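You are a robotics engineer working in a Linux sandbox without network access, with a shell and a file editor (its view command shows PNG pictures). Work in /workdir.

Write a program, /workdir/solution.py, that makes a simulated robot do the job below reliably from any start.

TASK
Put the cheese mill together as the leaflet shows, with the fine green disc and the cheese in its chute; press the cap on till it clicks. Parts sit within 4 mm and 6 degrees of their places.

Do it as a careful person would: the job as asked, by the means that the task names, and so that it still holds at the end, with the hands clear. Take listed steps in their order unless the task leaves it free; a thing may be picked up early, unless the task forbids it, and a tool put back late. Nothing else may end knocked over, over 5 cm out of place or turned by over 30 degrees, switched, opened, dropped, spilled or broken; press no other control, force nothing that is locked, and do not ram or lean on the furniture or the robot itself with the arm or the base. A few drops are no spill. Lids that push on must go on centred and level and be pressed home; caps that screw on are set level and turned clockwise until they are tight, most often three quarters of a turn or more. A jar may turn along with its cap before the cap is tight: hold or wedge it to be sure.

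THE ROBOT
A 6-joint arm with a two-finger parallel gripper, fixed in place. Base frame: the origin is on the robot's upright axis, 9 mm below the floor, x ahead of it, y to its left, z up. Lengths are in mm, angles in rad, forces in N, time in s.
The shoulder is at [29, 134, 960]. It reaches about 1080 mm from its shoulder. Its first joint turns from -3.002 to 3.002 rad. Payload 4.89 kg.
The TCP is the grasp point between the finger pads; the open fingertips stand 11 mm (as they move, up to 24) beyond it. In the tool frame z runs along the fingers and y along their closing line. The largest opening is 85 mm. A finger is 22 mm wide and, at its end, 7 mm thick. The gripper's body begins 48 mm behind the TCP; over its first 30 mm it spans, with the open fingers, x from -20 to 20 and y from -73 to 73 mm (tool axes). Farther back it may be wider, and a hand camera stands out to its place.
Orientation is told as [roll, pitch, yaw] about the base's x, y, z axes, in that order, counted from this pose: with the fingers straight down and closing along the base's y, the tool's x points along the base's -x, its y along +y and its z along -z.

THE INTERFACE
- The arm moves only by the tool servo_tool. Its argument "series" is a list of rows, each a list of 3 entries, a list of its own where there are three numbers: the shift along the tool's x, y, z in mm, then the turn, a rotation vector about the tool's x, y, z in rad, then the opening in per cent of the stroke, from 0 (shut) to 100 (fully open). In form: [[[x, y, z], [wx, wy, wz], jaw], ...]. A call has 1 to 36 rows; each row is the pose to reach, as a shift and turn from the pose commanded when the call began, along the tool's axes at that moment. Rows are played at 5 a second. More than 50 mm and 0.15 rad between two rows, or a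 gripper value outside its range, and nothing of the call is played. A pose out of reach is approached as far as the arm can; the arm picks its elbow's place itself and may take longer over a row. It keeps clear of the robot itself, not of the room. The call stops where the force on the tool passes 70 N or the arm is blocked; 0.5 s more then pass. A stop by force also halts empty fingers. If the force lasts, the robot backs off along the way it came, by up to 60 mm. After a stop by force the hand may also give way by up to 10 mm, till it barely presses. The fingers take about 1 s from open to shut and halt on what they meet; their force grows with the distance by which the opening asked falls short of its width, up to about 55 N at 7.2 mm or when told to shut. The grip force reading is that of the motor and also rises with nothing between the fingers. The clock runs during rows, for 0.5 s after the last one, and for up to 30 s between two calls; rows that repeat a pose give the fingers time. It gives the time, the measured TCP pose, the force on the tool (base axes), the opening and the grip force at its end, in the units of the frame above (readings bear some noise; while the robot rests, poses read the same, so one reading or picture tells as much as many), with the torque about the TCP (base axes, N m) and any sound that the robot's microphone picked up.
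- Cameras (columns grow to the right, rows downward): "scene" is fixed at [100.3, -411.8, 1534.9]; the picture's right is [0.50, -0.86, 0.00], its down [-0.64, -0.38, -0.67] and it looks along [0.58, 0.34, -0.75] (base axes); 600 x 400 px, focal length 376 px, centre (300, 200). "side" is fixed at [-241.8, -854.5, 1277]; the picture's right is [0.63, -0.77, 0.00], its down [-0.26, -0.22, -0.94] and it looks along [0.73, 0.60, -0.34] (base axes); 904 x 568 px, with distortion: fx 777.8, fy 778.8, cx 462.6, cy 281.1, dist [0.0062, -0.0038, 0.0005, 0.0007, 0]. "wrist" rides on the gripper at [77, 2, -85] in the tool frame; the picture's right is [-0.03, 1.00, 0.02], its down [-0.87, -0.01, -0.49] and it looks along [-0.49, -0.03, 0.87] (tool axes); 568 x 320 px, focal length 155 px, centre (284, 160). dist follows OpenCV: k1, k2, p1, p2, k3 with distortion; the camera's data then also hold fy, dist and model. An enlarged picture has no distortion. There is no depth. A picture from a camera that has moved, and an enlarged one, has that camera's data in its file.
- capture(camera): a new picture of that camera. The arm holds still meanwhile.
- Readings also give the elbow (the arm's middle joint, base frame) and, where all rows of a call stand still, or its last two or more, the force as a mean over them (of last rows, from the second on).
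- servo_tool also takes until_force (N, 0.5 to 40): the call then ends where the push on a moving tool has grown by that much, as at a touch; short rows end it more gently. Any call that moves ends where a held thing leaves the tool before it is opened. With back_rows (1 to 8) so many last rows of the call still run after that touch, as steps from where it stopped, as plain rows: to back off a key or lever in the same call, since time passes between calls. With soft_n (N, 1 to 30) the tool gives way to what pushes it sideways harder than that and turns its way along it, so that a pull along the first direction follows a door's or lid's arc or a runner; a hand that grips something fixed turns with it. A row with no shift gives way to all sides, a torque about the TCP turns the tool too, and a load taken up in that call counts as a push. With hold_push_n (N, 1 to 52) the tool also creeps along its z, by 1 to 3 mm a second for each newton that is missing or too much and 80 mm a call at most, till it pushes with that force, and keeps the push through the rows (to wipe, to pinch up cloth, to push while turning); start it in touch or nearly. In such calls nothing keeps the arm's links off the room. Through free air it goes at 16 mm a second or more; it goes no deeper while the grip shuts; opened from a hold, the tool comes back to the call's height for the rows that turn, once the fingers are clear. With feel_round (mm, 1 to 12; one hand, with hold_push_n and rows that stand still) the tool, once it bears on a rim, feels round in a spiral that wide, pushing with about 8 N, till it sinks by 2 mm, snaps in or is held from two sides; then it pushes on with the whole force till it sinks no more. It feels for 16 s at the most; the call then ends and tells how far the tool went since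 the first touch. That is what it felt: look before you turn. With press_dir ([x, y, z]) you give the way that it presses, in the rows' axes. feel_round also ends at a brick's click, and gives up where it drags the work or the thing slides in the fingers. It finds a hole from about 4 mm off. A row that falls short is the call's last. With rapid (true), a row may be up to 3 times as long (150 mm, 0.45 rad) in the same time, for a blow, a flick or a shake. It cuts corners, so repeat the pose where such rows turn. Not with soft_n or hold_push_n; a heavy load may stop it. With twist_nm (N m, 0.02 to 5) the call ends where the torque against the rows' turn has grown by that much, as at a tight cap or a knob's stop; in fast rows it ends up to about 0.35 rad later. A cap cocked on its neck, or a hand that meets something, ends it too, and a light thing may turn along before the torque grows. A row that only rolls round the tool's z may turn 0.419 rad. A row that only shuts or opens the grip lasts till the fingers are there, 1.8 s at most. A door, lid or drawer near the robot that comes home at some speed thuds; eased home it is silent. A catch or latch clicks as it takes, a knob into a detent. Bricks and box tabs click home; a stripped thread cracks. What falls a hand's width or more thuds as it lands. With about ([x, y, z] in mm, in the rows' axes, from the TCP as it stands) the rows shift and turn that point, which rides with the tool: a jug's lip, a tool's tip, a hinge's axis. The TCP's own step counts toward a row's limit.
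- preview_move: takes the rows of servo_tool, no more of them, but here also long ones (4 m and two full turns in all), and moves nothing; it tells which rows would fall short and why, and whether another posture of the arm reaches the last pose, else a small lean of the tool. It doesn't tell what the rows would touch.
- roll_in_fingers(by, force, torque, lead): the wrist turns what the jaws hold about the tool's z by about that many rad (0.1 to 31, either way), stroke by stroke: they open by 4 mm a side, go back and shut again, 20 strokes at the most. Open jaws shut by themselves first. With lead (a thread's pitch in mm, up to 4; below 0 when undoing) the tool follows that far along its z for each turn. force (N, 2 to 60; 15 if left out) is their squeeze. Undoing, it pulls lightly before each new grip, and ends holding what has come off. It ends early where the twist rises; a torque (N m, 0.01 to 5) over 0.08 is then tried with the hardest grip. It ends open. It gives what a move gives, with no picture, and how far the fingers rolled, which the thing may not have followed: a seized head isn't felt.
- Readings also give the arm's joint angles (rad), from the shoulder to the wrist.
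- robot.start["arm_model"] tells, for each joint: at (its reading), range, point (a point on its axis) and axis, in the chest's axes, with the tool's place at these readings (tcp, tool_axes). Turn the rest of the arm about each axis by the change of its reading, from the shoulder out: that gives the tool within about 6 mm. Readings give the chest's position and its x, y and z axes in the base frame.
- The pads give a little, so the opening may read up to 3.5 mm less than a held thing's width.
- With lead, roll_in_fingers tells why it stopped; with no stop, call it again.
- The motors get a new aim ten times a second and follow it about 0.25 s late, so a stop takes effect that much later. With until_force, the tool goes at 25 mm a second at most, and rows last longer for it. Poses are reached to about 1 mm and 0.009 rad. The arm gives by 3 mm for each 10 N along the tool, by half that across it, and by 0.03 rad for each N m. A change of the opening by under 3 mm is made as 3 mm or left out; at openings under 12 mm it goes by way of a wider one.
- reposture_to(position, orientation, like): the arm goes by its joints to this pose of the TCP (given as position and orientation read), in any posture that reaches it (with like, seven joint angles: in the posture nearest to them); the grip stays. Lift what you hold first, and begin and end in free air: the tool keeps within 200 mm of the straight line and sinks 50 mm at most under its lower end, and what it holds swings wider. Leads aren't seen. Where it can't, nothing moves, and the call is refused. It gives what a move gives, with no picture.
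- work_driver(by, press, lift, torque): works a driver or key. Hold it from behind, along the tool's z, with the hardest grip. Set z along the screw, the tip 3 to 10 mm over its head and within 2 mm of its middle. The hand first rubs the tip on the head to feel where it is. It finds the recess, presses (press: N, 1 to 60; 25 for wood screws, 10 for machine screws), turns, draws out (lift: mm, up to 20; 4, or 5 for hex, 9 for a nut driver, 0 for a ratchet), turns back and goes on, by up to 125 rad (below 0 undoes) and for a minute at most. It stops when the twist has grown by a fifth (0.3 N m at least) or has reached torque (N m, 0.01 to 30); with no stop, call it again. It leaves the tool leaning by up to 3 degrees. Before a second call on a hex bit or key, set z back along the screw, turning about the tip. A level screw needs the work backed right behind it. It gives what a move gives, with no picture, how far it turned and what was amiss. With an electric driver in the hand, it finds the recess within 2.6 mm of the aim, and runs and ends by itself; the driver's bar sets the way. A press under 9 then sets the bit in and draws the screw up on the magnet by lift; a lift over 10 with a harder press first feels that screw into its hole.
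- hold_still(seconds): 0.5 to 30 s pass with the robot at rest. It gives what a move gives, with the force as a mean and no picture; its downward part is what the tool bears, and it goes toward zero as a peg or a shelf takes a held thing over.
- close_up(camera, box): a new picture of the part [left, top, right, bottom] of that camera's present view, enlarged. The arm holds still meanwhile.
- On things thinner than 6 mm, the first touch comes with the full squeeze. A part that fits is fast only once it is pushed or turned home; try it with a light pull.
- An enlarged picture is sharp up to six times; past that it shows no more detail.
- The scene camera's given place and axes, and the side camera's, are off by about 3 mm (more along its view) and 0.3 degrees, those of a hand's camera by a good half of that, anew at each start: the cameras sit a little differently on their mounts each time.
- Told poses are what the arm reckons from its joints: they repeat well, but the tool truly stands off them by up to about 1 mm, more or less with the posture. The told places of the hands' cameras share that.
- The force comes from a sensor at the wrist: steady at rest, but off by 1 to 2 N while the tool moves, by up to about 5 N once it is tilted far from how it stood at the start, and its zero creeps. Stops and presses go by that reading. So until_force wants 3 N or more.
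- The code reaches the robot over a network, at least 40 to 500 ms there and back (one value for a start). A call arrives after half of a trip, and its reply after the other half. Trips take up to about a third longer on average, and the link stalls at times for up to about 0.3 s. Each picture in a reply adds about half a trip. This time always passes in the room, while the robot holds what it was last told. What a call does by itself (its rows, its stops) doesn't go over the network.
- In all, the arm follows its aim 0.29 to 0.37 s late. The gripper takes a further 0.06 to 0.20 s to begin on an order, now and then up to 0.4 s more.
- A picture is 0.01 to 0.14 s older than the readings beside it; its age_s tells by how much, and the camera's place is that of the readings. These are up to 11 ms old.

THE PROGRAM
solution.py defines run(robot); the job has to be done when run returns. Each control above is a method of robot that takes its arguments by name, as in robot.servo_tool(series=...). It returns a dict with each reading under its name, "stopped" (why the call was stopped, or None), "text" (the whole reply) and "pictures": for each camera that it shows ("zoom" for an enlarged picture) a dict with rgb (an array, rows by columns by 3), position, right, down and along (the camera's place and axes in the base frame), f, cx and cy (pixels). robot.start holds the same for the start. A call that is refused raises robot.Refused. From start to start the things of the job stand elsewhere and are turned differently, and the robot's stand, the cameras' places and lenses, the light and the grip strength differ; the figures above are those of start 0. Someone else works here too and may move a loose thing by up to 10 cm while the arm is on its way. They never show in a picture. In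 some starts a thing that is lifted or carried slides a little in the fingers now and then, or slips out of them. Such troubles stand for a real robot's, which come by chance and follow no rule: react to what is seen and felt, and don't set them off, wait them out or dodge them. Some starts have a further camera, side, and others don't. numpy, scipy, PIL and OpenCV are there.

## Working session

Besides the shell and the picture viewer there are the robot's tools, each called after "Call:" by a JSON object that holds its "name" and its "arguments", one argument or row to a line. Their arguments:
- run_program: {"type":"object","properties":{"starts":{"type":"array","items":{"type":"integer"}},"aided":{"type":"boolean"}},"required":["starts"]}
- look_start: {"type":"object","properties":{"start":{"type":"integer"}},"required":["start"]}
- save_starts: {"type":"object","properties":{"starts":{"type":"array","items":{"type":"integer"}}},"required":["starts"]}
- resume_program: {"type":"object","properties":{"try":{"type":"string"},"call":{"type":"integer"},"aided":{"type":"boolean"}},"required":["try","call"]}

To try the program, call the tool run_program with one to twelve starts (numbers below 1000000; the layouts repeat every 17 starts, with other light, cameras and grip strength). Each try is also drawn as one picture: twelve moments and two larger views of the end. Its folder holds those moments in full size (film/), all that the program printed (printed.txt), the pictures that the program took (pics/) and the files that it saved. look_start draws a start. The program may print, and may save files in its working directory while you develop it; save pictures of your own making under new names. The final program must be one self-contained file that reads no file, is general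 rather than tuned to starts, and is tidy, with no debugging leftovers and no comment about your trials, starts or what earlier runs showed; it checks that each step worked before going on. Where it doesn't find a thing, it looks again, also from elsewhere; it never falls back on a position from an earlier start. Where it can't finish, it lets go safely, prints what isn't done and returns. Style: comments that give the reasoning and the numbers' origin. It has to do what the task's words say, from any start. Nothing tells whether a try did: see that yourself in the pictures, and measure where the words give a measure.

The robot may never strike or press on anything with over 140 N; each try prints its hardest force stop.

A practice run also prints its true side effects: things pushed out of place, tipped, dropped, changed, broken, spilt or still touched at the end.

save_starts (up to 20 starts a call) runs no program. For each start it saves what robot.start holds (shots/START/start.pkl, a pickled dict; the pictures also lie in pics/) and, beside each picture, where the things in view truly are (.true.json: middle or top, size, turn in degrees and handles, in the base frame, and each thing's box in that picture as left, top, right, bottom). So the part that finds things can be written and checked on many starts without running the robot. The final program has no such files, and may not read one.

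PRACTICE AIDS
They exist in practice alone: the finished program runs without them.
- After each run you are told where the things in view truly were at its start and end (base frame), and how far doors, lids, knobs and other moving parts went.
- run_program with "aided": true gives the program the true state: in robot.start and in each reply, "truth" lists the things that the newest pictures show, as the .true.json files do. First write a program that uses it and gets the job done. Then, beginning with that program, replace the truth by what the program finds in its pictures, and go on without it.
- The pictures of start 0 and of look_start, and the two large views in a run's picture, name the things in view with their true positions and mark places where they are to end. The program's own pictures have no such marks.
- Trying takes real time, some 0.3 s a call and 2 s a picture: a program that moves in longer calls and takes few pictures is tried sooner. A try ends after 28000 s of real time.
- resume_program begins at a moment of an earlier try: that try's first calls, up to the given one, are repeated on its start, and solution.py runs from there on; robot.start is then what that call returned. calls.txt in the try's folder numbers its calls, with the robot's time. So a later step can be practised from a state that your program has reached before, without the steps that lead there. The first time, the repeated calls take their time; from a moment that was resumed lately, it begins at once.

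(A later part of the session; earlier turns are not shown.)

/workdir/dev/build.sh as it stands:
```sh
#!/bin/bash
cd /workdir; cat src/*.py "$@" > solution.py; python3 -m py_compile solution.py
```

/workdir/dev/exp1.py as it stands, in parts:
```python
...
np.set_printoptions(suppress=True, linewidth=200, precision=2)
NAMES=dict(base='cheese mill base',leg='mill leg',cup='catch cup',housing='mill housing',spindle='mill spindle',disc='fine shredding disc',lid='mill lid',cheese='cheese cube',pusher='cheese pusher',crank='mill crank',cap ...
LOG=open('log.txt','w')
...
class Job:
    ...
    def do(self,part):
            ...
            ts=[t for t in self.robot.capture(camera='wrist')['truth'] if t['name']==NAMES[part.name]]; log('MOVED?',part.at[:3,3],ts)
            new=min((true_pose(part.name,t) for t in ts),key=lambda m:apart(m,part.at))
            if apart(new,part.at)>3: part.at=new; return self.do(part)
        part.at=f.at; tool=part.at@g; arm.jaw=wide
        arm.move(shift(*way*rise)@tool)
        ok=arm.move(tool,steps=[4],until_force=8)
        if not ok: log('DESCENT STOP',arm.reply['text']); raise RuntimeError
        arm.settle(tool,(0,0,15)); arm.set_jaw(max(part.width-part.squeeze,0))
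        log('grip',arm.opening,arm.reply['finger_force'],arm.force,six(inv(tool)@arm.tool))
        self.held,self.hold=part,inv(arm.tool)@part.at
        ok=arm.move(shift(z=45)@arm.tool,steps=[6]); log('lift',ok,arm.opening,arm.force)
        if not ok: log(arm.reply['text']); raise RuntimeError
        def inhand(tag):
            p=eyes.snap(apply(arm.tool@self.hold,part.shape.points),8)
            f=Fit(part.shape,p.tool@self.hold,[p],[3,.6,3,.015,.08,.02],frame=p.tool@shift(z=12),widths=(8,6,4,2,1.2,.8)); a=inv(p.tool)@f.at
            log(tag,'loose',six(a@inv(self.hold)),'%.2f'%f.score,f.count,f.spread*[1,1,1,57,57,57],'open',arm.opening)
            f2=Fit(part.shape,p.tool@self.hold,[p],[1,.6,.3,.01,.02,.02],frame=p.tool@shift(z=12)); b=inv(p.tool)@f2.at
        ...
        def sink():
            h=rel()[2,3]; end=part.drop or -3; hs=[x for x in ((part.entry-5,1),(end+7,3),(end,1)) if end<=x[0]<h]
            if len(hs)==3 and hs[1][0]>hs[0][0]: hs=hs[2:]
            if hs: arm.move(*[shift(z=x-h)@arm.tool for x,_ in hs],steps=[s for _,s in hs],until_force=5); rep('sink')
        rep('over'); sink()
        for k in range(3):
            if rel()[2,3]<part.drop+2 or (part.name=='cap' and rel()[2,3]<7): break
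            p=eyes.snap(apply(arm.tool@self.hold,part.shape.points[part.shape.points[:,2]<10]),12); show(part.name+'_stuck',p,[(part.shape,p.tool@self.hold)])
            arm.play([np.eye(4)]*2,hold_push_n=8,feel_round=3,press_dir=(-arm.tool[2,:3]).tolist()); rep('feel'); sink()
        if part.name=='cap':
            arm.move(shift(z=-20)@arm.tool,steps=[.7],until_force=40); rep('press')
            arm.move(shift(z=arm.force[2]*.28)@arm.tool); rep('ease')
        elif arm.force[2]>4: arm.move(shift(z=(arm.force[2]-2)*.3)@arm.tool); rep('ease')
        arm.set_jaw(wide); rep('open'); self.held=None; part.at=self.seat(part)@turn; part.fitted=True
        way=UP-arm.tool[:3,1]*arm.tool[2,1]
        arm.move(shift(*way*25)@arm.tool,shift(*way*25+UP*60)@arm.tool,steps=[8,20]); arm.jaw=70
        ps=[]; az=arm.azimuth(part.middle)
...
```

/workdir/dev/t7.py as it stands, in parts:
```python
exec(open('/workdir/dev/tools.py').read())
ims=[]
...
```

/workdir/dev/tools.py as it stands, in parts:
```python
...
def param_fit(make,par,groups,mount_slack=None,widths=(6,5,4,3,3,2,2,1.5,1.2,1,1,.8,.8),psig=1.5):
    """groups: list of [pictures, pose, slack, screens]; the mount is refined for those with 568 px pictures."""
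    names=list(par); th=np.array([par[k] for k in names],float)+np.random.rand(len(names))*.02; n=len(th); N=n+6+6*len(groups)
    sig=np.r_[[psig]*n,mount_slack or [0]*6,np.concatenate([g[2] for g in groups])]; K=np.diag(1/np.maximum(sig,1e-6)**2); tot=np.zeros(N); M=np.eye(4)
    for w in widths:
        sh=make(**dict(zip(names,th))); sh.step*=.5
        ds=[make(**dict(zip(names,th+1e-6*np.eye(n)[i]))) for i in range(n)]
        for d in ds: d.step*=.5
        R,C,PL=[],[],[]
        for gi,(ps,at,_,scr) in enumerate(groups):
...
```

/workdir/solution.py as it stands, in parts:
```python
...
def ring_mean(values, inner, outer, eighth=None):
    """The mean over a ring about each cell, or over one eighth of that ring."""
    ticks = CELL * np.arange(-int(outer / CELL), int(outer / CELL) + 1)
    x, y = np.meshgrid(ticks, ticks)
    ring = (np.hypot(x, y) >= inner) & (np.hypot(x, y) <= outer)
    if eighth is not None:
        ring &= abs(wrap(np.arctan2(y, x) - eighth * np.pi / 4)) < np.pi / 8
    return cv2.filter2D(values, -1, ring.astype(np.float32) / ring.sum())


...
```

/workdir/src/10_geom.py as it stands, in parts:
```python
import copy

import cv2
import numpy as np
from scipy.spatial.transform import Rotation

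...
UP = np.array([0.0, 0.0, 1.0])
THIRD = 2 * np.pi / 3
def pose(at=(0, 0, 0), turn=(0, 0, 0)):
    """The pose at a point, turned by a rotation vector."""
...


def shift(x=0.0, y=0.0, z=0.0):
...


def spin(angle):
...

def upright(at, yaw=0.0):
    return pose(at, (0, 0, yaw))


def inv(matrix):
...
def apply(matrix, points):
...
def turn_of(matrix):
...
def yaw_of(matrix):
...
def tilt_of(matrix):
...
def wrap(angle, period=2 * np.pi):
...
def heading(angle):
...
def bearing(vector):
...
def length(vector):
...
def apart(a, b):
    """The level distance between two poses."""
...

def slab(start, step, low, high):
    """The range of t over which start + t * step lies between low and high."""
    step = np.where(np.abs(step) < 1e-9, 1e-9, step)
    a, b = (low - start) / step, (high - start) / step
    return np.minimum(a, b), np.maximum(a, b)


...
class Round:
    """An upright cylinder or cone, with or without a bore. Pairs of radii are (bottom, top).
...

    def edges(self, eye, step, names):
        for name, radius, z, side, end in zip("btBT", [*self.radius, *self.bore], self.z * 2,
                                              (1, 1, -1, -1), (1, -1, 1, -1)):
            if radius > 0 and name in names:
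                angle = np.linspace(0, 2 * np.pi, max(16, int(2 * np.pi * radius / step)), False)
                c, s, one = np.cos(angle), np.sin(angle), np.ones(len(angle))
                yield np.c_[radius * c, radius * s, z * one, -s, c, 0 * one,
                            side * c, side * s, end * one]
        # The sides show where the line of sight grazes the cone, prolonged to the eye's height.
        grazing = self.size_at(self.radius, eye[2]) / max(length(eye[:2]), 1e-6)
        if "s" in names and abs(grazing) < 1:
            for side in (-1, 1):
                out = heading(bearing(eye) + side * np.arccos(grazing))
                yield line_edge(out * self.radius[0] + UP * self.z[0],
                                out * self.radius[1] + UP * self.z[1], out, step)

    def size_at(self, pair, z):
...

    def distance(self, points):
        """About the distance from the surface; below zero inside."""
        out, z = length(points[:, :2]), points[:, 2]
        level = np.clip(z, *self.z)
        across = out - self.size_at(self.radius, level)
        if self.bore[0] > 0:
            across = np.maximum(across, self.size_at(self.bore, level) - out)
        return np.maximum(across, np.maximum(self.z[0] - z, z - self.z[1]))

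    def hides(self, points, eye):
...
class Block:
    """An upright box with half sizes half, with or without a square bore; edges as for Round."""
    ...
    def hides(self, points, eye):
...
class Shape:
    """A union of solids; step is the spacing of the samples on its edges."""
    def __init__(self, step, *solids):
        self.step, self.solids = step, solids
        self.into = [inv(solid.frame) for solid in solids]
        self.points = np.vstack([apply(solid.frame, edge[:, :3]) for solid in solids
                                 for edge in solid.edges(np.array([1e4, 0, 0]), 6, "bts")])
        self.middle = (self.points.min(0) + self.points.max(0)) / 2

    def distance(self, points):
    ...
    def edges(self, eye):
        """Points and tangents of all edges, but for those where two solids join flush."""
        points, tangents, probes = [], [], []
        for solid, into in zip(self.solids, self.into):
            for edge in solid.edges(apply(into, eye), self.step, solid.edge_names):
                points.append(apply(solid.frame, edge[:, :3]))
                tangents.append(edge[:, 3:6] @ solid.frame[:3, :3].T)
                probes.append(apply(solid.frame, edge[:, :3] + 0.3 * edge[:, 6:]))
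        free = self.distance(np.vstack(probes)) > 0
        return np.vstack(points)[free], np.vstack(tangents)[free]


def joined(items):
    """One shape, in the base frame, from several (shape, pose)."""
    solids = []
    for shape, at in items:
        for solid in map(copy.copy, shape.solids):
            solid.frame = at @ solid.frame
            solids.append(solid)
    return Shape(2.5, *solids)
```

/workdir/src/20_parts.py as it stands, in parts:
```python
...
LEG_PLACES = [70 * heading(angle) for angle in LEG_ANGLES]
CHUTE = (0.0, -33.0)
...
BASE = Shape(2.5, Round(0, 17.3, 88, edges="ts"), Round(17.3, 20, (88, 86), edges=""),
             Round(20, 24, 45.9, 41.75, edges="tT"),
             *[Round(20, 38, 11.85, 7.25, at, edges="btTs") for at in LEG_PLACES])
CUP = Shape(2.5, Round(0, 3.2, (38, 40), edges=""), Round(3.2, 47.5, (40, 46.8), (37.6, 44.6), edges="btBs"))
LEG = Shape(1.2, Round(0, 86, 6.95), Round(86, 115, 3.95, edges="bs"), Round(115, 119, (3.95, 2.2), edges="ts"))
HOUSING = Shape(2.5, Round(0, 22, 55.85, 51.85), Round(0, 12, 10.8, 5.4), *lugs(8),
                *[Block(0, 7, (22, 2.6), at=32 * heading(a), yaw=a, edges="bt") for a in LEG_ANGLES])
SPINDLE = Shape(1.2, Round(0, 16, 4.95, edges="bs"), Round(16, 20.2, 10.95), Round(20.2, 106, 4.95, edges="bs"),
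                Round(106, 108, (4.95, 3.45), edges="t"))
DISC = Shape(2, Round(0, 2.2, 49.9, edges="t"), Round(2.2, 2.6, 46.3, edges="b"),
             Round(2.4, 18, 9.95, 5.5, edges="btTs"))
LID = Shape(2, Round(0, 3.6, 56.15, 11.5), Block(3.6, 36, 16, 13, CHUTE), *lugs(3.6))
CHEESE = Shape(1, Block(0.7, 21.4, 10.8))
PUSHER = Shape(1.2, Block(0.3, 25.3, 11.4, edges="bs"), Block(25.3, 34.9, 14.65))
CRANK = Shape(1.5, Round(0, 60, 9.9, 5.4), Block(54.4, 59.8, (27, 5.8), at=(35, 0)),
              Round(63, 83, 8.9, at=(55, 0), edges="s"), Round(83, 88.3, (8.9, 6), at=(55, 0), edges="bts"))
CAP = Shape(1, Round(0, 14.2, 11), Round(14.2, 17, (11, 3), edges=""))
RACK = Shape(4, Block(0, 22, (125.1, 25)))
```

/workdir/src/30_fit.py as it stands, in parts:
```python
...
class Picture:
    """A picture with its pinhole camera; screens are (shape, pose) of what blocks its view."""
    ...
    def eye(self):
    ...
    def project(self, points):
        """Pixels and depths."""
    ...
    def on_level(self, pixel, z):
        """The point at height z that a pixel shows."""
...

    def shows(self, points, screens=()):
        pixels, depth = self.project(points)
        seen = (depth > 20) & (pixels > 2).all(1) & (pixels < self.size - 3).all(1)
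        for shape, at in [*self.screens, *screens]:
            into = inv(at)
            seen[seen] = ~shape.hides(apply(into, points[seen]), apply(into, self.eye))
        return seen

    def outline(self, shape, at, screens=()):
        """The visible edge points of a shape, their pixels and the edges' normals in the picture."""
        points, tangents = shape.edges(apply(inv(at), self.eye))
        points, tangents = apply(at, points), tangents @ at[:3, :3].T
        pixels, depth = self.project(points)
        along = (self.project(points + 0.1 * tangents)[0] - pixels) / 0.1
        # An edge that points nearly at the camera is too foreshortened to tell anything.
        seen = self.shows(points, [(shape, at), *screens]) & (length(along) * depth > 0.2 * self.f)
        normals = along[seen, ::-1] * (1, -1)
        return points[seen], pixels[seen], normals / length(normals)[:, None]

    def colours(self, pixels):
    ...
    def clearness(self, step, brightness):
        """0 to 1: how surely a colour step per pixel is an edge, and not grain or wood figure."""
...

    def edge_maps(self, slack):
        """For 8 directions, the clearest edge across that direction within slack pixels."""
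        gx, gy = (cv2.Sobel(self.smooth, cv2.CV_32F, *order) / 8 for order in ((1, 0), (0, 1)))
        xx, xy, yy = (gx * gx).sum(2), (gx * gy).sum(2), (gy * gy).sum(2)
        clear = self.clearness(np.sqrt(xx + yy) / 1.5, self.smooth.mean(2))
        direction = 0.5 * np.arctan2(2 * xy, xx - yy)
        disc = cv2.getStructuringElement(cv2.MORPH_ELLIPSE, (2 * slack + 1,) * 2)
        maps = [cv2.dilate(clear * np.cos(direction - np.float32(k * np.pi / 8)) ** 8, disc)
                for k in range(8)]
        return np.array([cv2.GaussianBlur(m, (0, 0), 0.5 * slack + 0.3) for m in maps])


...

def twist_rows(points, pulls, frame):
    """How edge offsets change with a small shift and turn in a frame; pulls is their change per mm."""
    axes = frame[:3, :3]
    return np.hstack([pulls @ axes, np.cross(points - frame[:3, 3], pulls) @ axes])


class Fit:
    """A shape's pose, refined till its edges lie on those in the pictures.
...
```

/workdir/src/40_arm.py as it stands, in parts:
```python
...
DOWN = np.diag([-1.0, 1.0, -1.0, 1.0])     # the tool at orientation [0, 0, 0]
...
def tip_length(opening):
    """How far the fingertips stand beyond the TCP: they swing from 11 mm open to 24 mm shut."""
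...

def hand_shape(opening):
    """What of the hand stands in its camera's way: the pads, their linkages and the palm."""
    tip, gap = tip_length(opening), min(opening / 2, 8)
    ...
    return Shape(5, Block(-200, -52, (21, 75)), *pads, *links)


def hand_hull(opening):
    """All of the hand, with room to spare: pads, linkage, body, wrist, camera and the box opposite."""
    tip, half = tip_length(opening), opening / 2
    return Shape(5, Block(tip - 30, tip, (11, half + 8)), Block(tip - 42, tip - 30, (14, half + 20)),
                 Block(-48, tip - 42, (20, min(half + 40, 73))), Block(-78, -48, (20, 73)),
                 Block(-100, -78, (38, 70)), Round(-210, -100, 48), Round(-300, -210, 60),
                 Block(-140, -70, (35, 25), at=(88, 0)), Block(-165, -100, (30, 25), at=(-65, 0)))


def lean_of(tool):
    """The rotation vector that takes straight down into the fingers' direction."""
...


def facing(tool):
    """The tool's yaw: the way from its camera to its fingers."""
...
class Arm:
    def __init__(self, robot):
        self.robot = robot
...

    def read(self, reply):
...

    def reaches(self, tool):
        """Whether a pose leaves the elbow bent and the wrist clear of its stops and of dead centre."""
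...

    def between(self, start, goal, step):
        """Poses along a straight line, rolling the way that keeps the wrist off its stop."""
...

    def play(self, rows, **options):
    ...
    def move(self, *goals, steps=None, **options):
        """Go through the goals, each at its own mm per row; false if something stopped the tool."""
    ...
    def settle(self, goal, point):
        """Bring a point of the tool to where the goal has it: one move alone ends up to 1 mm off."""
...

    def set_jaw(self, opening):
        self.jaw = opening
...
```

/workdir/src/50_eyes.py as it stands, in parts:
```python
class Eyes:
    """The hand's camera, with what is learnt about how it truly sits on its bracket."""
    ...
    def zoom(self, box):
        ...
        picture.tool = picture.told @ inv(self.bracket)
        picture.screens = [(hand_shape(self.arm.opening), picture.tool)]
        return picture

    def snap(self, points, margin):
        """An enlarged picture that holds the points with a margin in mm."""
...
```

View /workdir/pics/a.png

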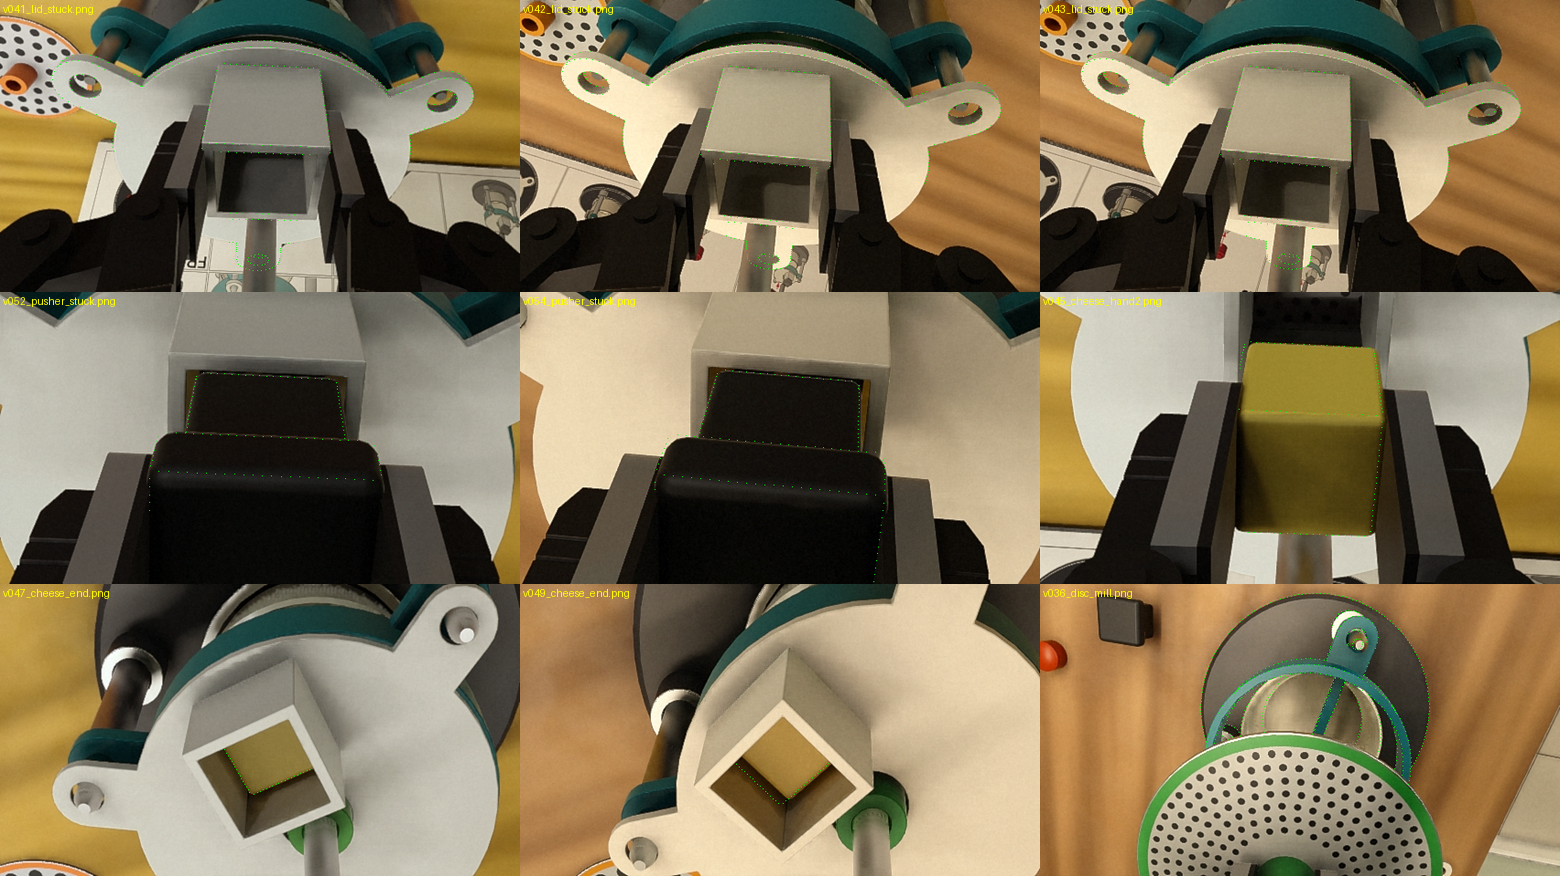

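```bash
cd /workdir && python3 - <<'E'
s=open('src/10_geom.py').read()
s=s.replace("def edges(self, eye, step, names):","def edges(self, eye, step):").replace("name in names","name in self.edge_names").replace('"s" in names','"s" in self.edge_names')
s=s.replace("self.step, solid.edge_names):","self.step):")
s=s.replace("from scipy.spatial.transform","from scipy import ndimage\nfrom scipy.spatial.transform")
s=s.replace('''        self.points = np.vstack([apply(solid.frame, edge[:, :3]) for solid in solids
                                 for edge in solid.edges(np.array([1e4, 0, 0]), 6, "bts")])
        self.middle = (self.points.min(0) + self.points.max(0)) / 2
''','''        self.points = np.vstack([apply(solid.frame, solid.fill()) for solid in solids])
        self.middle = (self.points.min(0) + self.points.max(0)) / 2
        self.radius = length(self.points - self.middle).max()
        self.known_aspects = {}
''')
s=s.replace('''def slab(start''','''def ticks(low, high, step=7.0):
    """Even steps from low to high, both included, none longer than step."""
    return np.linspace(low, high, int(np.ceil((high - low) / step)) + 1)


def grid(*axes):
    return np.stack(np.meshgrid(*axes, indexing="ij"), -1)


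def slab(start''')
s=s.replace('''    def distance(self, points):
        """About''','''    def fill(self):
        """Points all through the solid, for tests of clearance."""
        return np.array([(radius * np.cos(a), radius * np.sin(a), z) for z in ticks(*self.z)
                         for radius in ticks(self.size_at(self.bore, z), self.size_at(self.radius, z))
                         for a in ticks(0, 2 * np.pi, 7 / (radius + 4))[1:]])

    def distance(self, points):
        """About''')
s=s.replace('''    def distance(self, points):
        out = np.abs''','''    def fill(self):
        points = grid(*(ticks(-half, half) for half in self.half), ticks(*self.z)).reshape(-1, 3)
        return points[np.abs(points[:, :2]).max(1) >= self.bore]

    def distance(self, points):
        out = np.abs''')
s=s.replace('''

def joined(items)''','''
    def aspect(self, sector):
        """64 of the edge points seen from one sector of the sphere, then each 1 mm along its edge."""
        if sector not in self.known_aspects:
            polar, around = np.pi / 16 * np.array(divmod(sector, 32))
            way = np.sin(polar) * heading(around) + np.cos(polar) * UP
            points, tangents = self.edges(self.middle + 400 * way)
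            seen = ~self.hides(points, self.middle + 400 * way) * (1 - (tangents @ way) ** 2)
            some = np.searchsorted(seen.cumsum(), (np.arange(64) + 0.5) / 64 * seen.sum())
            self.known_aspects[sector] = np.float32([*points[some], *(points + tangents)[some]])
        return self.known_aspects[sector]

    def aspects(self, eyes):
        x, y, z = (eyes - self.middle).T
        polar, around = np.rint(16 / np.pi * np.arctan2([np.hypot(x, y), y], [z, x])).astype(int)
        sectors, index = np.unique(32 * polar + around % 32, return_inverse=True)
        return np.array([self.aspect(sector) for sector in sectors])[index]


def joined(items)''')
s=s.replace('''def upright(at''','''def pitch(angle):
    return pose(turn=(0, angle, 0))


def roll(angle):
    return pose(turn=(angle, 0, 0))


def upright(at''')
open('src/10_geom.py','w').write(s)
t=open('dev/tools.py').read().replace("0.7,nm)","0.7)"); open('dev/tools.py','w').write(t)

s=open('src/20_parts.py').read()
s=s.replace("CAP = Shape(1, Round(0, 14.2, 11),",'CAP = Shape(1, Round(0, 14.2, 11, 5.3, edges="btBs"),')
open('src/20_parts.py','w').write(s.rstrip()+"\n\n\n")

s=open('src/30_fit.py').read()
a=s.index("    def edge_maps"); b=s.index("def twist_rows")
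s=s[:a]+'''    def depths(self, screens, floor):
        """For every 4th pixel, the depth at which its view ends on a screen or on the level floor."""
        pixels = grid(*(np.arange(2, size + 2, 4) for size in self.size))
        rays = np.dstack([(pixels - self.centre) / self.f, np.ones(pixels.shape[:2])]).reshape(-1, 3)
        rays = rays @ self.camera[:3, :3].T
        far = (floor - self.eye[2]) / np.minimum(rays[:, 2], -0.05)
        for screen in [*self.screens, *screens]:
            hit = np.flatnonzero(self.hidden(self.eye + rays * far[:, None], [screen]))
            step = far[hit]
            for _ in range(8 if len(hit) else 0):
                step = step / 2
                far[hit] -= step * self.hidden(self.eye + rays[hit] * (far[hit] - step)[:, None], [screen])
        return far.reshape(pixels.shape[:2])


'''+s[b:]
a=s.index("    def shows"); b=s.index("    def outline")
s=s[:a]+'''    def hidden(self, points, screens):
        hidden = np.zeros(len(points), bool)
        rays = (points - self.eye) / length(points - self.eye)[:, None]
        for shape, at in screens:
            near = ~hidden & (length(np.cross(rays, apply(at, shape.middle) - self.eye)) < shape.radius + 1)
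            if near.any():
                hidden[near] = shape.hides(apply(inv(at), points[near]), apply(inv(at), self.eye))
        return hidden

    def shows(self, points, screens=()):
        pixels, depth = self.project(points)
        seen = (depth > 20) & (pixels > 2).all(1) & (pixels < self.size - 3).all(1)
        seen[seen] = ~self.hidden(points[seen], [*self.screens, *screens])
        return seen

'''+s[b:]
open('src/30_fit.py','w').write(s)

s=open('src/40_arm.py').read()
a=s.index("def hand_hull"); b=s.index("def lean_of")
s=s[:a]+'''def hand_hull(opening):
    """The room that the hand needs: pads, linkage, body, wrist, camera and the box opposite to it."""
    tip, half = tip_length(opening), opening / 2
    return Shape(5, Block(tip - 35, tip, (11, half + 8)), Block(tip - 45, tip - 35, (18, half + 20)),
                 Block(-48, tip - 45, (18, min(half + 42, 73))), Block(-90, -48, (20, 73)),
                 Round(-320, -90, 42, 42), Block(-125, -78, (32, 15), at=(66, 0)),
                 Block(-120, -80, (12, 18), at=(-42, 0)))


'''.replace("42, 42)","42)")+s[b:]
s=s.replace("def hand_shape","@functools.cache\ndef hand_shape").replace("def hand_hull","@functools.cache\ndef hand_hull")
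a=s.index("    def reaches"); b=s.index("    def between")
s=s[:a]+'''    def reaches(self, tool, floor):
        """Whether a pose leaves the elbow bent, the wrist off its stops and the forearm over a floor."""
        wrist = apply(tool, (0, 0, -self.hand_link))
        ahead = heading(self.azimuth(wrist))
        link = UP * (tool[:3, 2] @ ahead) - ahead * tool[2, 2]
        forearm = wrist - self.wrist_link * link / max(length(link), 1e-9)
        span = np.hypot((forearm - self.pivot) @ ahead, forearm[2] - self.pivot[2])
        last_joint = np.arctan2(link @ tool[:3, 1], -link @ tool[:3, 0])
        return 160 < span < self.links - 12 and abs(last_joint) < 2.7 and forearm[2] - 45 > floor

'''+s[b:]
open('src/40_arm.py','w').write(s)
s=open('src/10_geom.py').read().replace("import copy\n","import copy\nimport functools\n"); open('src/10_geom.py','w').write(s)
s=open('src/50_eyes.py').read().replace("hand_shape(self.arm.opening)","hand_shape(round(self.arm.opening))"); open('src/50_eyes.py','w').write(s)
E
cat > src/32_search.py <<'E'
# ----------------------------------------------------------------------------------------------
# Searching pictures for a shape, to give the fit its first guess
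# ----------------------------------------------------------------------------------------------

def poses_from(turns, places, anchor):
    """The poses that turn a shape about its point anchor and put that point at the places."""
    poses = np.tile(np.eye(4), (len(places), 1, 1))
    poses[:, :3, :3], poses[:, :3, 3] = turns, places - turns @ anchor
    return poses


class Search:
    """Rates many poses of a shape at once by the edges that the known things (screens) don't explain."""

    def __init__(self, shape, near, pictures, screens, floor):
        self.shape, self.near, self.pictures = shape, near, pictures
        self.depths = [picture.depths(screens, floor) for picture in pictures]
        self.edges = [self.strange_edges(picture, screens) for picture in pictures]

    @staticmethod
    def strange_edges(picture, screens):
        """For 8 directions, how clear an edge runs across that direction at each pixel."""
        gx, gy = (cv2.Sobel(picture.smooth, cv2.CV_32F, *order) / 8 for order in ((1, 0), (0, 1)))
        xx, xy, yy = (gx * gx).sum(2), (gx * gy).sum(2), (gy * gy).sum(2)
        step = np.sqrt(xx + yy)
        ridge = step > 0.6 * cv2.dilate(step, np.ones((3, 3)))
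        clear = picture.clearness(step / 1.5, picture.smooth.mean(2)) * ridge
        for i, (shape, at) in enumerate(screens):
            points, pixels, normals = picture.outline(shape, at, screens[:i] + screens[i + 1:])
            half = normals[:, ::-1] * (0.5, -0.5) * shape.step * picture.f / picture.project(points)[1][:, None]
            cv2.polylines(clear, list(np.int32(np.rint(np.stack([pixels - half, pixels + half], 1)))), False, 0, 4)
        direction = 0.5 * np.arctan2(2 * xy, xx - yy)
        return [clear * np.cos(direction - np.float32(k * np.pi / 8)) ** 8 for k in range(8)]

    def rate(self, poses, slack):
        """For each pose, the share of the shape's edges that are found within slack mm."""
        total, count = np.zeros((2, len(poses)))
        for picture, depths, edges in zip(self.pictures, self.depths, self.edges):
            reach = int(np.clip(slack * picture.f / length(self.near - picture.eye), 1, 20))
            disc = cv2.getStructuringElement(cv2.MORPH_ELLIPSE, (2 * reach + 1,) * 2)
            maps = np.array([cv2.GaussianBlur(cv2.dilate(e, disc), (0, 0), 0.5 * reach + 0.3) for e in edges])
            # Clutter has edges in all directions, so those along the wrong one count against it.
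            maps -= 0.5 * np.roll(maps, 4, 0)
            for start in range(0, len(poses), 2000):
                some = slice(start, start + 2000)
                local = np.float32(inv(picture.camera) @ poses[some])
                turns, places = local[:, :3, :3], local[:, None, :3, 3]
                points = self.shape.aspects(-(places @ turns)[:, 0]) @ turns.transpose(0, 2, 1) + places
                depth = np.maximum(points[..., 2], 1)
                u, v = (points[..., k] / depth * float(picture.f) + float(picture.centre[k] + 0.5) for k in (0, 1))
                way = np.rint(np.arctan2(u[:, :64] - u[:, 64:], v[:, 64:] - v[:, :64]) * (8 / np.pi)).astype(int) & 7
                u, v = u[:, :64].astype(int), v[:, :64].astype(int)
                seen = (u >= 0) & (v >= 0) & (u < picture.size[0]) & (v < picture.size[1])
                u, v = u * seen, v * seen
                seen &= depth[:, :64] < depths[u >> 2, v >> 2] + 3 + slack
                total[some] += (maps[way, v, u] * seen).sum(1)
                count[some] += seen.sum(1)
        # Hidden edges count as a fifth of a miss, or a pose could win by showing next to nothing.
        return total / (0.8 * count + 0.2 * 64 * len(self.pictures))

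    def level(self, at, span, step, yaws=(0.0,)):
        """The best pose that differs from at by a level shift within span and a yaw about near."""
        offsets = ticks(-span, span, step)
        places = self.near + grid(offsets, offsets, [0]).reshape(-1, 3)
        anchor = apply(inv(at), self.near)
        poses = np.vstack([poses_from((spin(yaw) @ at)[:3, :3], places, anchor) for yaw in yaws])
        return poses[self.rate(poses, 0.6 * step).argmax()]

    def anyhow(self, places, rests):
        """A few unlike poses that rate best, turned any way, with the shape's core at one of the places.

        Half of the random guesses start from the turns in which it rests on a level top. The best
        ones breed the next guesses, while the slack narrows.
        """
        random, shape = np.random.default_rng(0), self.shape
        core = shape.points[length(shape.points - shape.middle).argmin()]
        count = int(2500 * shape.radius)
        turns = Rotation.from_quat(random.normal(size=(count, 4))).as_matrix()
        yaws = Rotation.from_rotvec(np.outer(random.uniform(-np.pi, np.pi, count // 2), UP)).as_matrix()
        turns[:count // 2] = yaws @ random.choice(np.array(rests)[:, :3, :3], count // 2)
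        spots = random.choice(places, count) + random.normal(0, 2.5, (count, 3))
        for slack in np.geomspace(2 + shape.radius / 30, 0.7, 8):
            order = np.argsort(-self.rate(poses_from(turns, spots, core), slack))[:20000]
            # One parent for each cell of place and axis keeps the guesses varied.
            cells = np.c_[spots[order], shape.radius * turns[order, :, 2], 6 * turns[order, :, 0]] // 8
            best = order[np.sort(np.unique(cells, axis=0, return_index=True)[1])[:int(150 * slack)]]
            turns, spots = turns[best], spots[best]
            parents = random.integers(len(best), size=20000)
            jolts = Rotation.from_rotvec(random.normal(0, 1.3 * slack / shape.radius, (len(parents), 3)))
            turns = np.vstack([turns, jolts.as_matrix() @ turns[parents]])
            spots = np.vstack([spots, spots[parents] + random.normal(0, 0.7 * slack, (len(parents), 3))])
        unlike = []
        for at in poses_from(turns, spots, core)[:len(best)]:
            if all(shape.distance(apply(inv(other) @ at, shape.points)).max() > 2 + shape.radius / 15
                   or other[:3, 2] @ at[:3, 2] < 0 for other in unlike):
                unlike.append(at)
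        return unlike[:6]


E
cat > src/35_spot.py <<'E'
# ----------------------------------------------------------------------------------------------
# Overviews: colour and change propose places, and the edges in a close-up then decide
# ----------------------------------------------------------------------------------------------

CELL = 2.5          # mm per cell of a plan; the smallest part is 22 mm wide
PLAN_REACH = 650    # how far a plan goes from its centre: about as far as the overview shows

# What marks each colour, from the logarithms of red, green and blue. Only differences between a
# place and its surroundings are used, so the light's strength and cast drop out.
COLOURS = {
    "dark": lambda r, g, b: -np.maximum(r, g),
    "white": lambda r, g, b: (g + b) / 2,
    "teal": lambda r, g, b: (g + b) / 2 - r,
    "green": lambda r, g, b: g - (r + b) / 2,
    "yellow": lambda r, g, b: g + np.minimum(g - b - 0.5, 0) + 2 * np.minimum(g - r + 0.25, 0),
    "red": lambda r, g, b: r - g,
}


class Mark:
    """What gives a standing part away from above: a ring of one colour about its point at."""

    def __init__(self, colour, inner, outer, at):
        self.colour, self.inner, self.outer, self.at = COLOURS[colour], inner, outer, np.array(at, float)


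def ring_mean(values, inner, outer, eighth=None):
    """The mean over a ring about each cell, or over one eighth of that ring."""
    steps = CELL * np.arange(-int(outer / CELL), int(outer / CELL) + 1)
    x, y = np.meshgrid(steps, steps)
    ring = (np.hypot(x, y) >= inner) & (np.hypot(x, y) <= outer)
    if eighth is not None:
        ring &= abs(wrap(np.arctan2(y, x) - eighth * np.pi / 4)) < np.pi / 8
    return cv2.filter2D(np.float32(values), -1, ring.astype(np.float32) / ring.sum())


def logs(rgb):
    """Logarithms of colours; the offset keeps the grain of dark things from counting as colour."""
    return np.log(np.maximum(rgb, 0) + 20)


def tint(rgb):
    return logs(rgb) - logs(rgb).mean(-1, keepdims=True)


class Overview:
    """Wide pictures from high above a centre, read as plans: grids that are true to scale at one height."""

    def __init__(self, pictures, centre):
        self.pictures, self.corner = pictures, centre[:2] - PLAN_REACH
        self.axes = [ticks(c - PLAN_REACH, c + PLAN_REACH, CELL + 1e-6) for c in centre[:2]]

    def places(self, z):
        return grid(*self.axes, [z])[:, :, 0]

    def cells(self, points):
        index = np.clip(np.rint((points[..., :2] - self.corner) / CELL), 0, len(self.axes[0]) - 1).astype(int)
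        return index[..., 0], index[..., 1]

    def plans(self, z):
        """For each picture, the colours at height z and where it shows them."""
        places = self.places(z)
        for picture in self.pictures:
            yield picture.colours(picture.project(places)[0]), picture.shows(places.reshape(-1, 3)).reshape(places.shape[:2])

    def bare(self, base):
        """Where the table is bare: its tint is nearer to that round the base than to the base's grey."""
        out = length(self.places(base[2, 3]) - base[:3, 3])
        bare = np.zeros(out.shape, bool)
        for rgb, seen in self.plans(base[2, 3]):
            tints = tint(rgb)
            wood, grey = (np.median(tints[abs(out - radius) < 15], 0) for radius in (125, 50))
            bare |= seen & (1.3 * length(tints - wood) < length(tints - grey))
        # Specks of wrong tint are smoothed away, and only the piece round the base is table.
        pieces = ndimage.label(ring_mean(bare, 0, 10) > 0.7)[0]
        return pieces == 1 + np.bincount(pieces[out < 200], minlength=2)[1:].argmax()

    def marks(self, mark, z, allowed):
        """The places at height z where a mark stands out, the clearest first."""
        total, weight = 0, 0.3
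        for rgb, seen in self.plans(z):
            marked = mark.colour(*logs(rgb).transpose(2, 0, 1))
            # It must stand out in six directions of eight; the rim of something larger does so in four.
            steps = [ring_mean(marked, mark.inner, mark.outer, k if mark.inner else None)
                     - ring_mean(marked, mark.outer + 6, mark.outer + 15, k) for k in range(8)]
            shown = ring_mean(seen, 0, mark.outer + 15) ** 4
            total, weight = total + shown * np.sort(steps, 0)[2], weight + shown
        response, places = allowed * total / weight, self.places(z)
        for _ in range(4):
            if response.max() < 0.06:
                return
            place = places[np.unravel_index(response.argmax(), response.shape)]
            response[length(places - place) < mark.outer + 15] = 0
            yield place

    def changes(self, earlier, screens, floor, ceiling):
        """Clusters of the points under a ceiling that have changed in all pictures that show them."""
        points = np.vstack([self.places(z)[::2, ::2][ceiling[::2, ::2] > z]
                            for z in np.arange(floor + 3, ceiling.max(), 6)])
        shown, changed = np.zeros((2, len(points)))
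        for old, new in zip(earlier.pictures, self.pictures):
            corners = np.float32([new.size * corner for corner in np.ndindex(2, 2)])
            there = np.float32(old.project(np.array([new.on_level(corner, floor) for corner in corners]))[0])
            was = logs(cv2.warpPerspective(old.smooth, cv2.getPerspectiveTransform(there, corners),
                                           new.size.tolist(), borderMode=cv2.BORDER_REPLICATE))
            now = logs(new.smooth) - np.median(logs(new.smooth) - was, (0, 1))
            # The arm comes back to within a pixel, so any colour from the neighbouring pixels passes.
            cross = cv2.getStructuringElement(cv2.MORPH_CROSS, (3, 3))
            step = np.maximum(now - cv2.dilate(was, cross), cv2.erode(was, cross) - now).max(2)
            mask = cv2.dilate(np.uint8(cv2.blur(step, (3, 3)) > 0.06), np.ones((5, 5)))
            pixels, depth = new.project(points)
            seen = (pixels > 3).all(1) & (pixels < new.size - 4).all(1)
            u, v = (pixels.T * seen + 0.5).astype(int)
            seen &= depth < ndimage.minimum_filter(new.depths(screens, floor - 30), 2)[u >> 2, v >> 2] + 3
            shown, changed = shown + seen, changed + seen * mask[v, u]
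        points = points[(changed == shown) & (shown > 0)]
        plan = np.zeros(ceiling.shape, bool)
        plan[self.cells(points)] = True
        labels = ndimage.label(ndimage.binary_dilation(plan, iterations=3))[0][self.cells(points)]
        return [points[labels == label] for label in np.flatnonzero(np.bincount(labels) > 25)]


E
cat > src/45_kit.py <<'E'
# ----------------------------------------------------------------------------------------------
# The kit: how each part can be held and where it goes
# ----------------------------------------------------------------------------------------------

class Grip:
    """The tool's pose in a part's frame, where that is width thick and touches the pads over span mm."""

    def __init__(self, tips, width, span):
        self.tool, self.width = tips @ shift(z=-tip_length(width)), width
        self.opening = max(width + 12, 20)
        self.cost = 12 / span

    def clears(self, shape):
        """Whether the open hand meets the part nowhere but between its fingers."""
        points = apply(inv(self.tool), shape.points)
        beside = (abs(points[:, 1]) > self.width / 2 + 3) | (points[:, 2] < -46)
        return hand_hull(self.opening).distance(points[beside]).min(initial=9) > 1


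def pinches(face, width, half, aims=(0,), depths=(12, 8, 4, 0, -2.5)):
    """Grips on a face, which is a frame's x-z plane within half sizes, from all sides in that plane.

    The fingertips reach by a depth beyond an aim on the frame's z axis.
    """
    touched = grid(ticks(-half[0], half[0], 2), [0], ticks(-half[1], half[1], 1)).reshape(-1, 3)
    grips = []
    for aim, side, lean, depth in grid(aims, (0, np.pi), np.arange(32) * np.pi / 16, depths).reshape(-1, 4):
        tips = shift(z=aim) @ spin(side) @ DOWN @ pitch(lean) @ shift(z=depth)
        local = apply(inv(tips), touched)
        on_pad = local[(abs(local[:, 0]) < 11) & (abs(local[:, 2] + 18) < 18)]
        if len(on_pad) and on_pad[:, 2].min() < -5:
            grips.append(Grip(face @ tips, width, max(np.ptp(on_pad[:, 2]), 1)))
    return grips


class Part:
    """One part of the kit.

    ways counts the turns about its axis that leave it the same (24 stands for any). seat is its place
    in the base's frame, guide the part that centres it, and entry how far it goes in. It is let go
    drop mm over its seat. lying is its turn when it has fallen on its side.
    """

    def __init__(self, name, shape, ways, mark, seat=(0, 0, 0), guide="base", entry=0, grips=(), drop=0, lying=None):
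        self.name, self.shape, self.mark, self.grips = name, shape, mark, grips
        self.seat, self.guide, self.entry, self.drop = shift(*seat), guide, entry, drop
        self.turns = [spin(2 * np.pi * k / ways) for k in range(ways)]
        self.rests = [np.eye(4)] + ([] if lying is None else [roll(lying), roll(-lying)])
        self.at, self.fitted = None, False

    @property
    def points(self):
        return apply(self.at, self.shape.points)

    @property
    def middle(self):
        return apply(self.at, self.shape.middle)


def kit():
    """The parts in the leaflet's order. The seats follow from stacking the shapes."""
    leg = pinches(shift(z=43), 14, (0, 43), (30, 12))
    rim = pinches(shift(0, 44.2, 37.5) @ roll(-0.152), 4, (4, 10), depths=(6, 0))
    wall = [grip for angle in np.radians([29, 151, 270]) for grip in
            pinches(spin(angle - np.pi / 2) @ shift(0, 53.85, 11), 5, (4, 11), depths=(6, 0))]
    chute = [grip for yaw in (0, np.pi / 2) for grip in pinches(upright((*CHUTE, 20), yaw), 32, (16, 16), depths=(6, 0))]
    tube = [grip for yaw in (0, np.pi / 2) for grip in pinches(upright((0, 0, 30), yaw), 20, (0, 30), (18, -2))]
    return [
        Part("base", BASE, 1, Mark("white", 41, 47, (0, 0, 24))),
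        *[Part("leg", LEG, 24, None, at + 20 * UP, "base", 18, leg, lying=np.pi / 2) for at in LEG_PLACES],
        Part("cup", CUP, 24, Mark("white", 10, 42, (0, 0, 36)), (0, 0, 21), "base", 4, rim, lying=1.42),
        Part("housing", HOUSING, 1, Mark("teal", 48, 57, (0, 0, 14)), (0, 0, 105.5), "base", 33, wall),
        Part("spindle", SPINDLE, 24, None, (0, 0, 101.5), "housing", 16,
             pinches(shift(z=63), 10, (0, 43), (13, -5)), lying=1.64),
        # The spindle would meet the palm over the disc's last 8 mm, so the disc slides down those.
        Part("green disc", DISC, 24, Mark("green", 0, 10, (0, 0, 12)), (0, 0, 121.5), "spindle", 88,
             pinches(shift(z=10), 20, (0, 8), depths=(3, -1)), drop=9),
        Part("lid", LID, 1, Mark("white", 15, 52, (0, 0, 4)), (0, 0, 127.5), "green disc", 82, chute),
        # The fingers don't fit into the chute, so the cheese is let go when it is a third in.
        Part("cheese", CHEESE, 4, Mark("yellow", 0, 10, (0, 0, 16)), (*CHUTE, 123), "lid", 41,
             pinches(shift(z=11), 22, (10, 10), depths=(0, -2)), drop=32),
        # The pusher is let go just over the cheese, which a push would dent.
        Part("pusher", PUSHER, 4, Mark("dark", 0, 13, (0, 0, 22)), (*CHUTE, 144), "lid", 20,
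             pinches(shift(z=30), 30, (13, 5), depths=(6, 3, 0))
             + pinches(shift(z=12), 23, (10, 11), depths=(3, 0)), drop=4, lying=1.44),
        Part("crank", CRANK, 1, Mark("red", 0, 9, (55, 0, 78)), (0, 0, 139.5), "spindle", 70, tube, lying=np.pi / 2),
        Part("cap", CAP, 24, Mark("red", 0, 9, (0, 0, 12)), (0, 0, 199), "spindle", 11,
             pinches(shift(z=7), 22, (0, 7), depths=(4, 1)), lying=np.pi / 2),
    ]


E
cat > src/55_room.py <<'E'
# ----------------------------------------------------------------------------------------------
# What is known of the table, and where that leaves room for the hand
# ----------------------------------------------------------------------------------------------

class Room:
    def __init__(self, arm):
        self.arm, self.parts = arm, kit()
        self.base, self.rack = self.parts[0], Part("rack", RACK, 2, None)
        self.table = 740.0      # a usual table's height, only to frame the first look at the base
        self.overview = self.bare = self.outside = None

    def named(self, name):
        return next(part for part in self.parts if part.name == name)

    def things(self, *but):
        return [thing for thing in [*self.parts, self.rack] if thing.at is not None and thing not in but]

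    def screens(self, *but):
        return [(thing.shape, thing.at) for thing in self.things(*but)]

    def points(self, *but):
        return np.vstack([np.zeros((0, 3)), *(thing.points for thing in self.things(*but))])

    def heights(self, margin, *but):
        """A plan of the highest known top within a margin of each cell."""
        points, tops = self.points(*but), self.overview.places(self.table)[..., 2].copy()
        np.maximum.at(tops, self.overview.cells(points), points[:, 2])
        return cv2.dilate(tops, cv2.getStructuringElement(cv2.MORPH_ELLIPSE, (2 * int(margin / CELL) + 1,) * 2))

    def chart(self, overview):
        """Note how far each place lies outside the open table: there may be a wall or a leaflet."""
        self.overview, self.bare = overview, overview.bare(self.base.at)
        # Gaps as small as the loose parts, under 150 mm, count as table.
        near = ndimage.distance_transform_edt(~self.bare & (self.heights(10) <= self.table), CELL) < 75
        self.outside = ndimage.distance_transform_edt(ndimage.distance_transform_edt(near, CELL) < 75, CELL)

    def seat(self, part):
        """Where a part belongs, centred on its guide as that truly sits."""
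        guide, seat = self.named(part.guide), self.base.at @ part.seat
        height = min(part.seat[2, 3] + part.entry - guide.seat[2, 3], guide.shape.points[:, 2].max())
        mouth = apply(guide.at, (*(part.seat - guide.seat)[:2, 3], height))
        return upright((*mouth[:2], seat[2, 3]), yaw_of(guide.at if guide.name == "lid" else seat))

    def cost(self, tool, opening, points):
        """How awkward a pose of the tool is among points; infinite where it won't go."""
        arm, hull = self.arm, hand_hull(opening)
        lean = tilt_of(tool @ DOWN)
        around = (tool, shift(z=80) @ tool, tool @ shift(z=-60))
        if lean > 1.05 or not all(arm.reaches(at, self.table + 20) for at in around):
            return np.inf
        own, local = apply(tool, hull.points), apply(inv(tool), points)
        local = local[length(local[:, :2]) < 112]
        gaps = np.array([solid.distance(apply(into, local)).min(initial=12) for solid, into in zip(hull.solids, hull.into)])
        if gaps[0] < 0.3 or gaps[1:].min() < 3 or own[:, 2].min() < self.table + 0.8:
            return np.inf
        beyond = 0 if self.outside is None else self.outside[self.overview.cells(own)].max()
        return (np.sum((12 - gaps) ** 2) / 40 + (beyond / 25) ** 2 + 10 * lean ** 2
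                + 0.3 * wrap(facing(tool) - arm.azimuth(tool[:3, 3])) ** 2)

    def choose(self, part, targets, ignored=None):
        """The easiest way to take a part to one of the targets: (grip, its pose, its target), or None."""
        ends = [(np.array([part.at @ turn for turn in part.turns]), self.points(part)),
                (np.array([target @ turn for target in targets for turn in part.turns]), self.points(part, ignored))]

        def leaning(poses, grip):
            return 10 * np.arccos(np.clip(-(poses @ grip.tool)[:, 2, 2], -1, 1)) ** 2

        bounds = [grip.cost + sum(leaning(poses, grip).min() for poses, _ in ends) for grip in part.grips]
        least, choice = 45, None
        for index in np.argsort(bounds):
            grip = part.grips[index]
            if bounds[index] >= least:
                break
            if not grip.clears(part.shape):
                continue
            total, chosen = grip.cost, []
            for poses, points in ends:
                costs = [self.cost(at @ grip.tool, grip.opening, points) if total + bound < least else np.inf
                         for at, bound in zip(poses, leaning(poses, grip))]
                total += min(costs)
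                chosen.append(poses[np.argmin(costs)])
            if total < least:
                least, choice = total, (grip, *chosen)
        return choice

    def set_downs(self, part, rest, near):
        """Poses in which a part rests on the bare table, on a roomy spot near a point."""
        room = ndimage.distance_transform_edt(self.bare & (self.heights(5, part) <= self.table), CELL)
        tall = self.heights(130, part) > self.table + 60
        places = self.overview.places(self.table)
        out = length(places[..., :2] - self.arm.pivot[:2])
        merit = (np.minimum(room, part.shape.radius + 50) - 25 * tall - 0.06 * length(places - near)
                 - np.maximum(abs(out - 600) - 150, 0))
        spot = places[np.unravel_index(merit.argmax(), merit.shape)]
        points = apply(rest, part.shape.points)
        foot = shift(*-apply(rest, part.shape.middle)[:2], -points[:, 2].min()) @ rest
        return [upright(spot, yaw) @ foot for yaw in np.arange(8) * np.pi / 4]

    def route(self, goal, opening, held=None, hold=None):
        """Poses from the tool's to a goal that pass 15 mm over all that is known.

        Any loose part may have been moved into the way, so none of the route is lower than they are.
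        A held part goes no higher than it has to, to keep its fall short if it slips.
        """
        own = hand_hull(opening).points
        if held:
            own = np.vstack([own, apply(hold, held.shape.points)])
        loose = [part.shape.points[:, 2].max() for part in self.parts if not part.fitted and part is not held]
        tops = np.maximum(self.heights(22, held), self.table + max([18] + [top for top in loose if top < 50]))
        start = shift(z=goal[2, 3] - self.arm.tool[2, 3]) @ self.arm.tool
        path = [start] + self.arm.between(start, goal, 18 if held else 35)
        lifts = [15 + (tops[self.overview.cells(points)] - points[:, 2]).max() for points in (apply(at, own) for at in path)]
        if held:
            lifts = ndimage.grey_closing(ndimage.maximum_filter(lifts, 3), 5)
        else:
            lifts = np.maximum(max(lifts), np.linspace(self.arm.tool[2, 3] - goal[2, 3], 0, len(path)))
        return [shift(z=lift) @ at for lift, at in zip(lifts, path)] + [goal]


E
cat > src/60_scout.py <<'E'
# ----------------------------------------------------------------------------------------------
# Finding the parts
# ----------------------------------------------------------------------------------------------

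FOUND = 0.55    # share of a shape's edges that must be seen; a true fit has over 0.65, a false one under 0.4
WIDE = (8, 6, 4, 2, 1.2, 0.8)       # a fit's widths in pixels for a rough first guess
STANDING = (3, 3, 0.5, 0.004, 0.004, 0.06)      # a fit's slack for a part that stands on a known level
FREE = (4, 4, 4, 0.1, 0.1, 0.1)


class Setback(Exception):
    """A step has not worked, but may on another try."""


class GiveUp(Exception):
    """The job can't be finished."""


class Scout:
    """Moves the hand's camera about and notes in the room what it finds."""

    def __init__(self, robot, arm, eyes, room):
        self.robot, self.arm, self.eyes, self.room = robot, arm, eyes, room

    def go(self, goal):
        """Take the empty hand somewhere, its fingers out of the camera's way."""
        arm, room = self.arm, self.room
        arm.jaw = 70
        if room.overview:
            route = room.route(goal, arm.jaw)
        else:
            route = [shift(z=max(room.table + 330 - arm.tool[2, 3], 0)) @ arm.tool, goal]
        if not arm.move(*route):
            arm.move(shift(z=60) @ arm.tool, until_force=15)
            raise Setback("the hand was stopped on its way")

    def look(self, points, margin, distance, side=0.0, lean=0.0):
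        """A picture of points from the easiest pose that has about this yaw off the arm's, and this lean."""
        middle = (points.min(0) + points.max(0)) / 2
        azimuth, known, options = self.arm.azimuth(middle), self.room.points(), []
        for turn, tilt, farther in grid((0, -0.4, 0.4, -0.9, 0.9), (0, 0.2, 0.45), (0, 70)).reshape(-1, 3):
            yaw = azimuth + side + turn
            tool = self.eyes.view(middle, yaw, distance + farther, -(lean + tilt) * heading(yaw + np.pi / 2))
            options.append((self.room.cost(shift(z=-20) @ tool, 70, known) + 10 * turn ** 2 + farther / 30, tool))
        cost, tool = min(options, key=lambda option: option[0])
        if cost == np.inf:
            return []
        self.go(tool)
        return [self.eyes.snap(points, margin)]

    def overview(self, centre, turn=0.0):
        """Three wide pictures whose strips of 1100 x 500 mm cross over a centre."""
        pictures = []
        for side, lean in ((-1.05, 0.2), (0, 0), (1.05, 0.2)):
            yaw = self.arm.azimuth(centre) + side + turn
            views = [self.eyes.view(centre, yaw, 570, -tilt * heading(yaw + np.pi / 2)) for tilt in (lean, 0.3, 0.45)]
            self.go(next((view for view in views if self.arm.reaches(view, self.room.table)), views[-1]))
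            # The fingers fill the lower half of the whole picture.
            pictures.append(self.eyes.zoom(np.tile(self.eyes.whole.size, 2) * (0.23, 0, 0.77, 0.54)))
        return Overview(pictures, centre)

    def refresh(self, turn=0.0):
        self.room.chart(self.overview(self.centre, turn))

    def fit(self, part, guess, pictures, slack):
        """The best fit near a guess; the three ways round of the keyed parts look nearly alike."""
        ways = (0, THIRD, -THIRD) if part.shape in (BASE, HOUSING, LID) and not part.fitted else (0,)
        frame = shift(*apply(guess, part.shape.middle))
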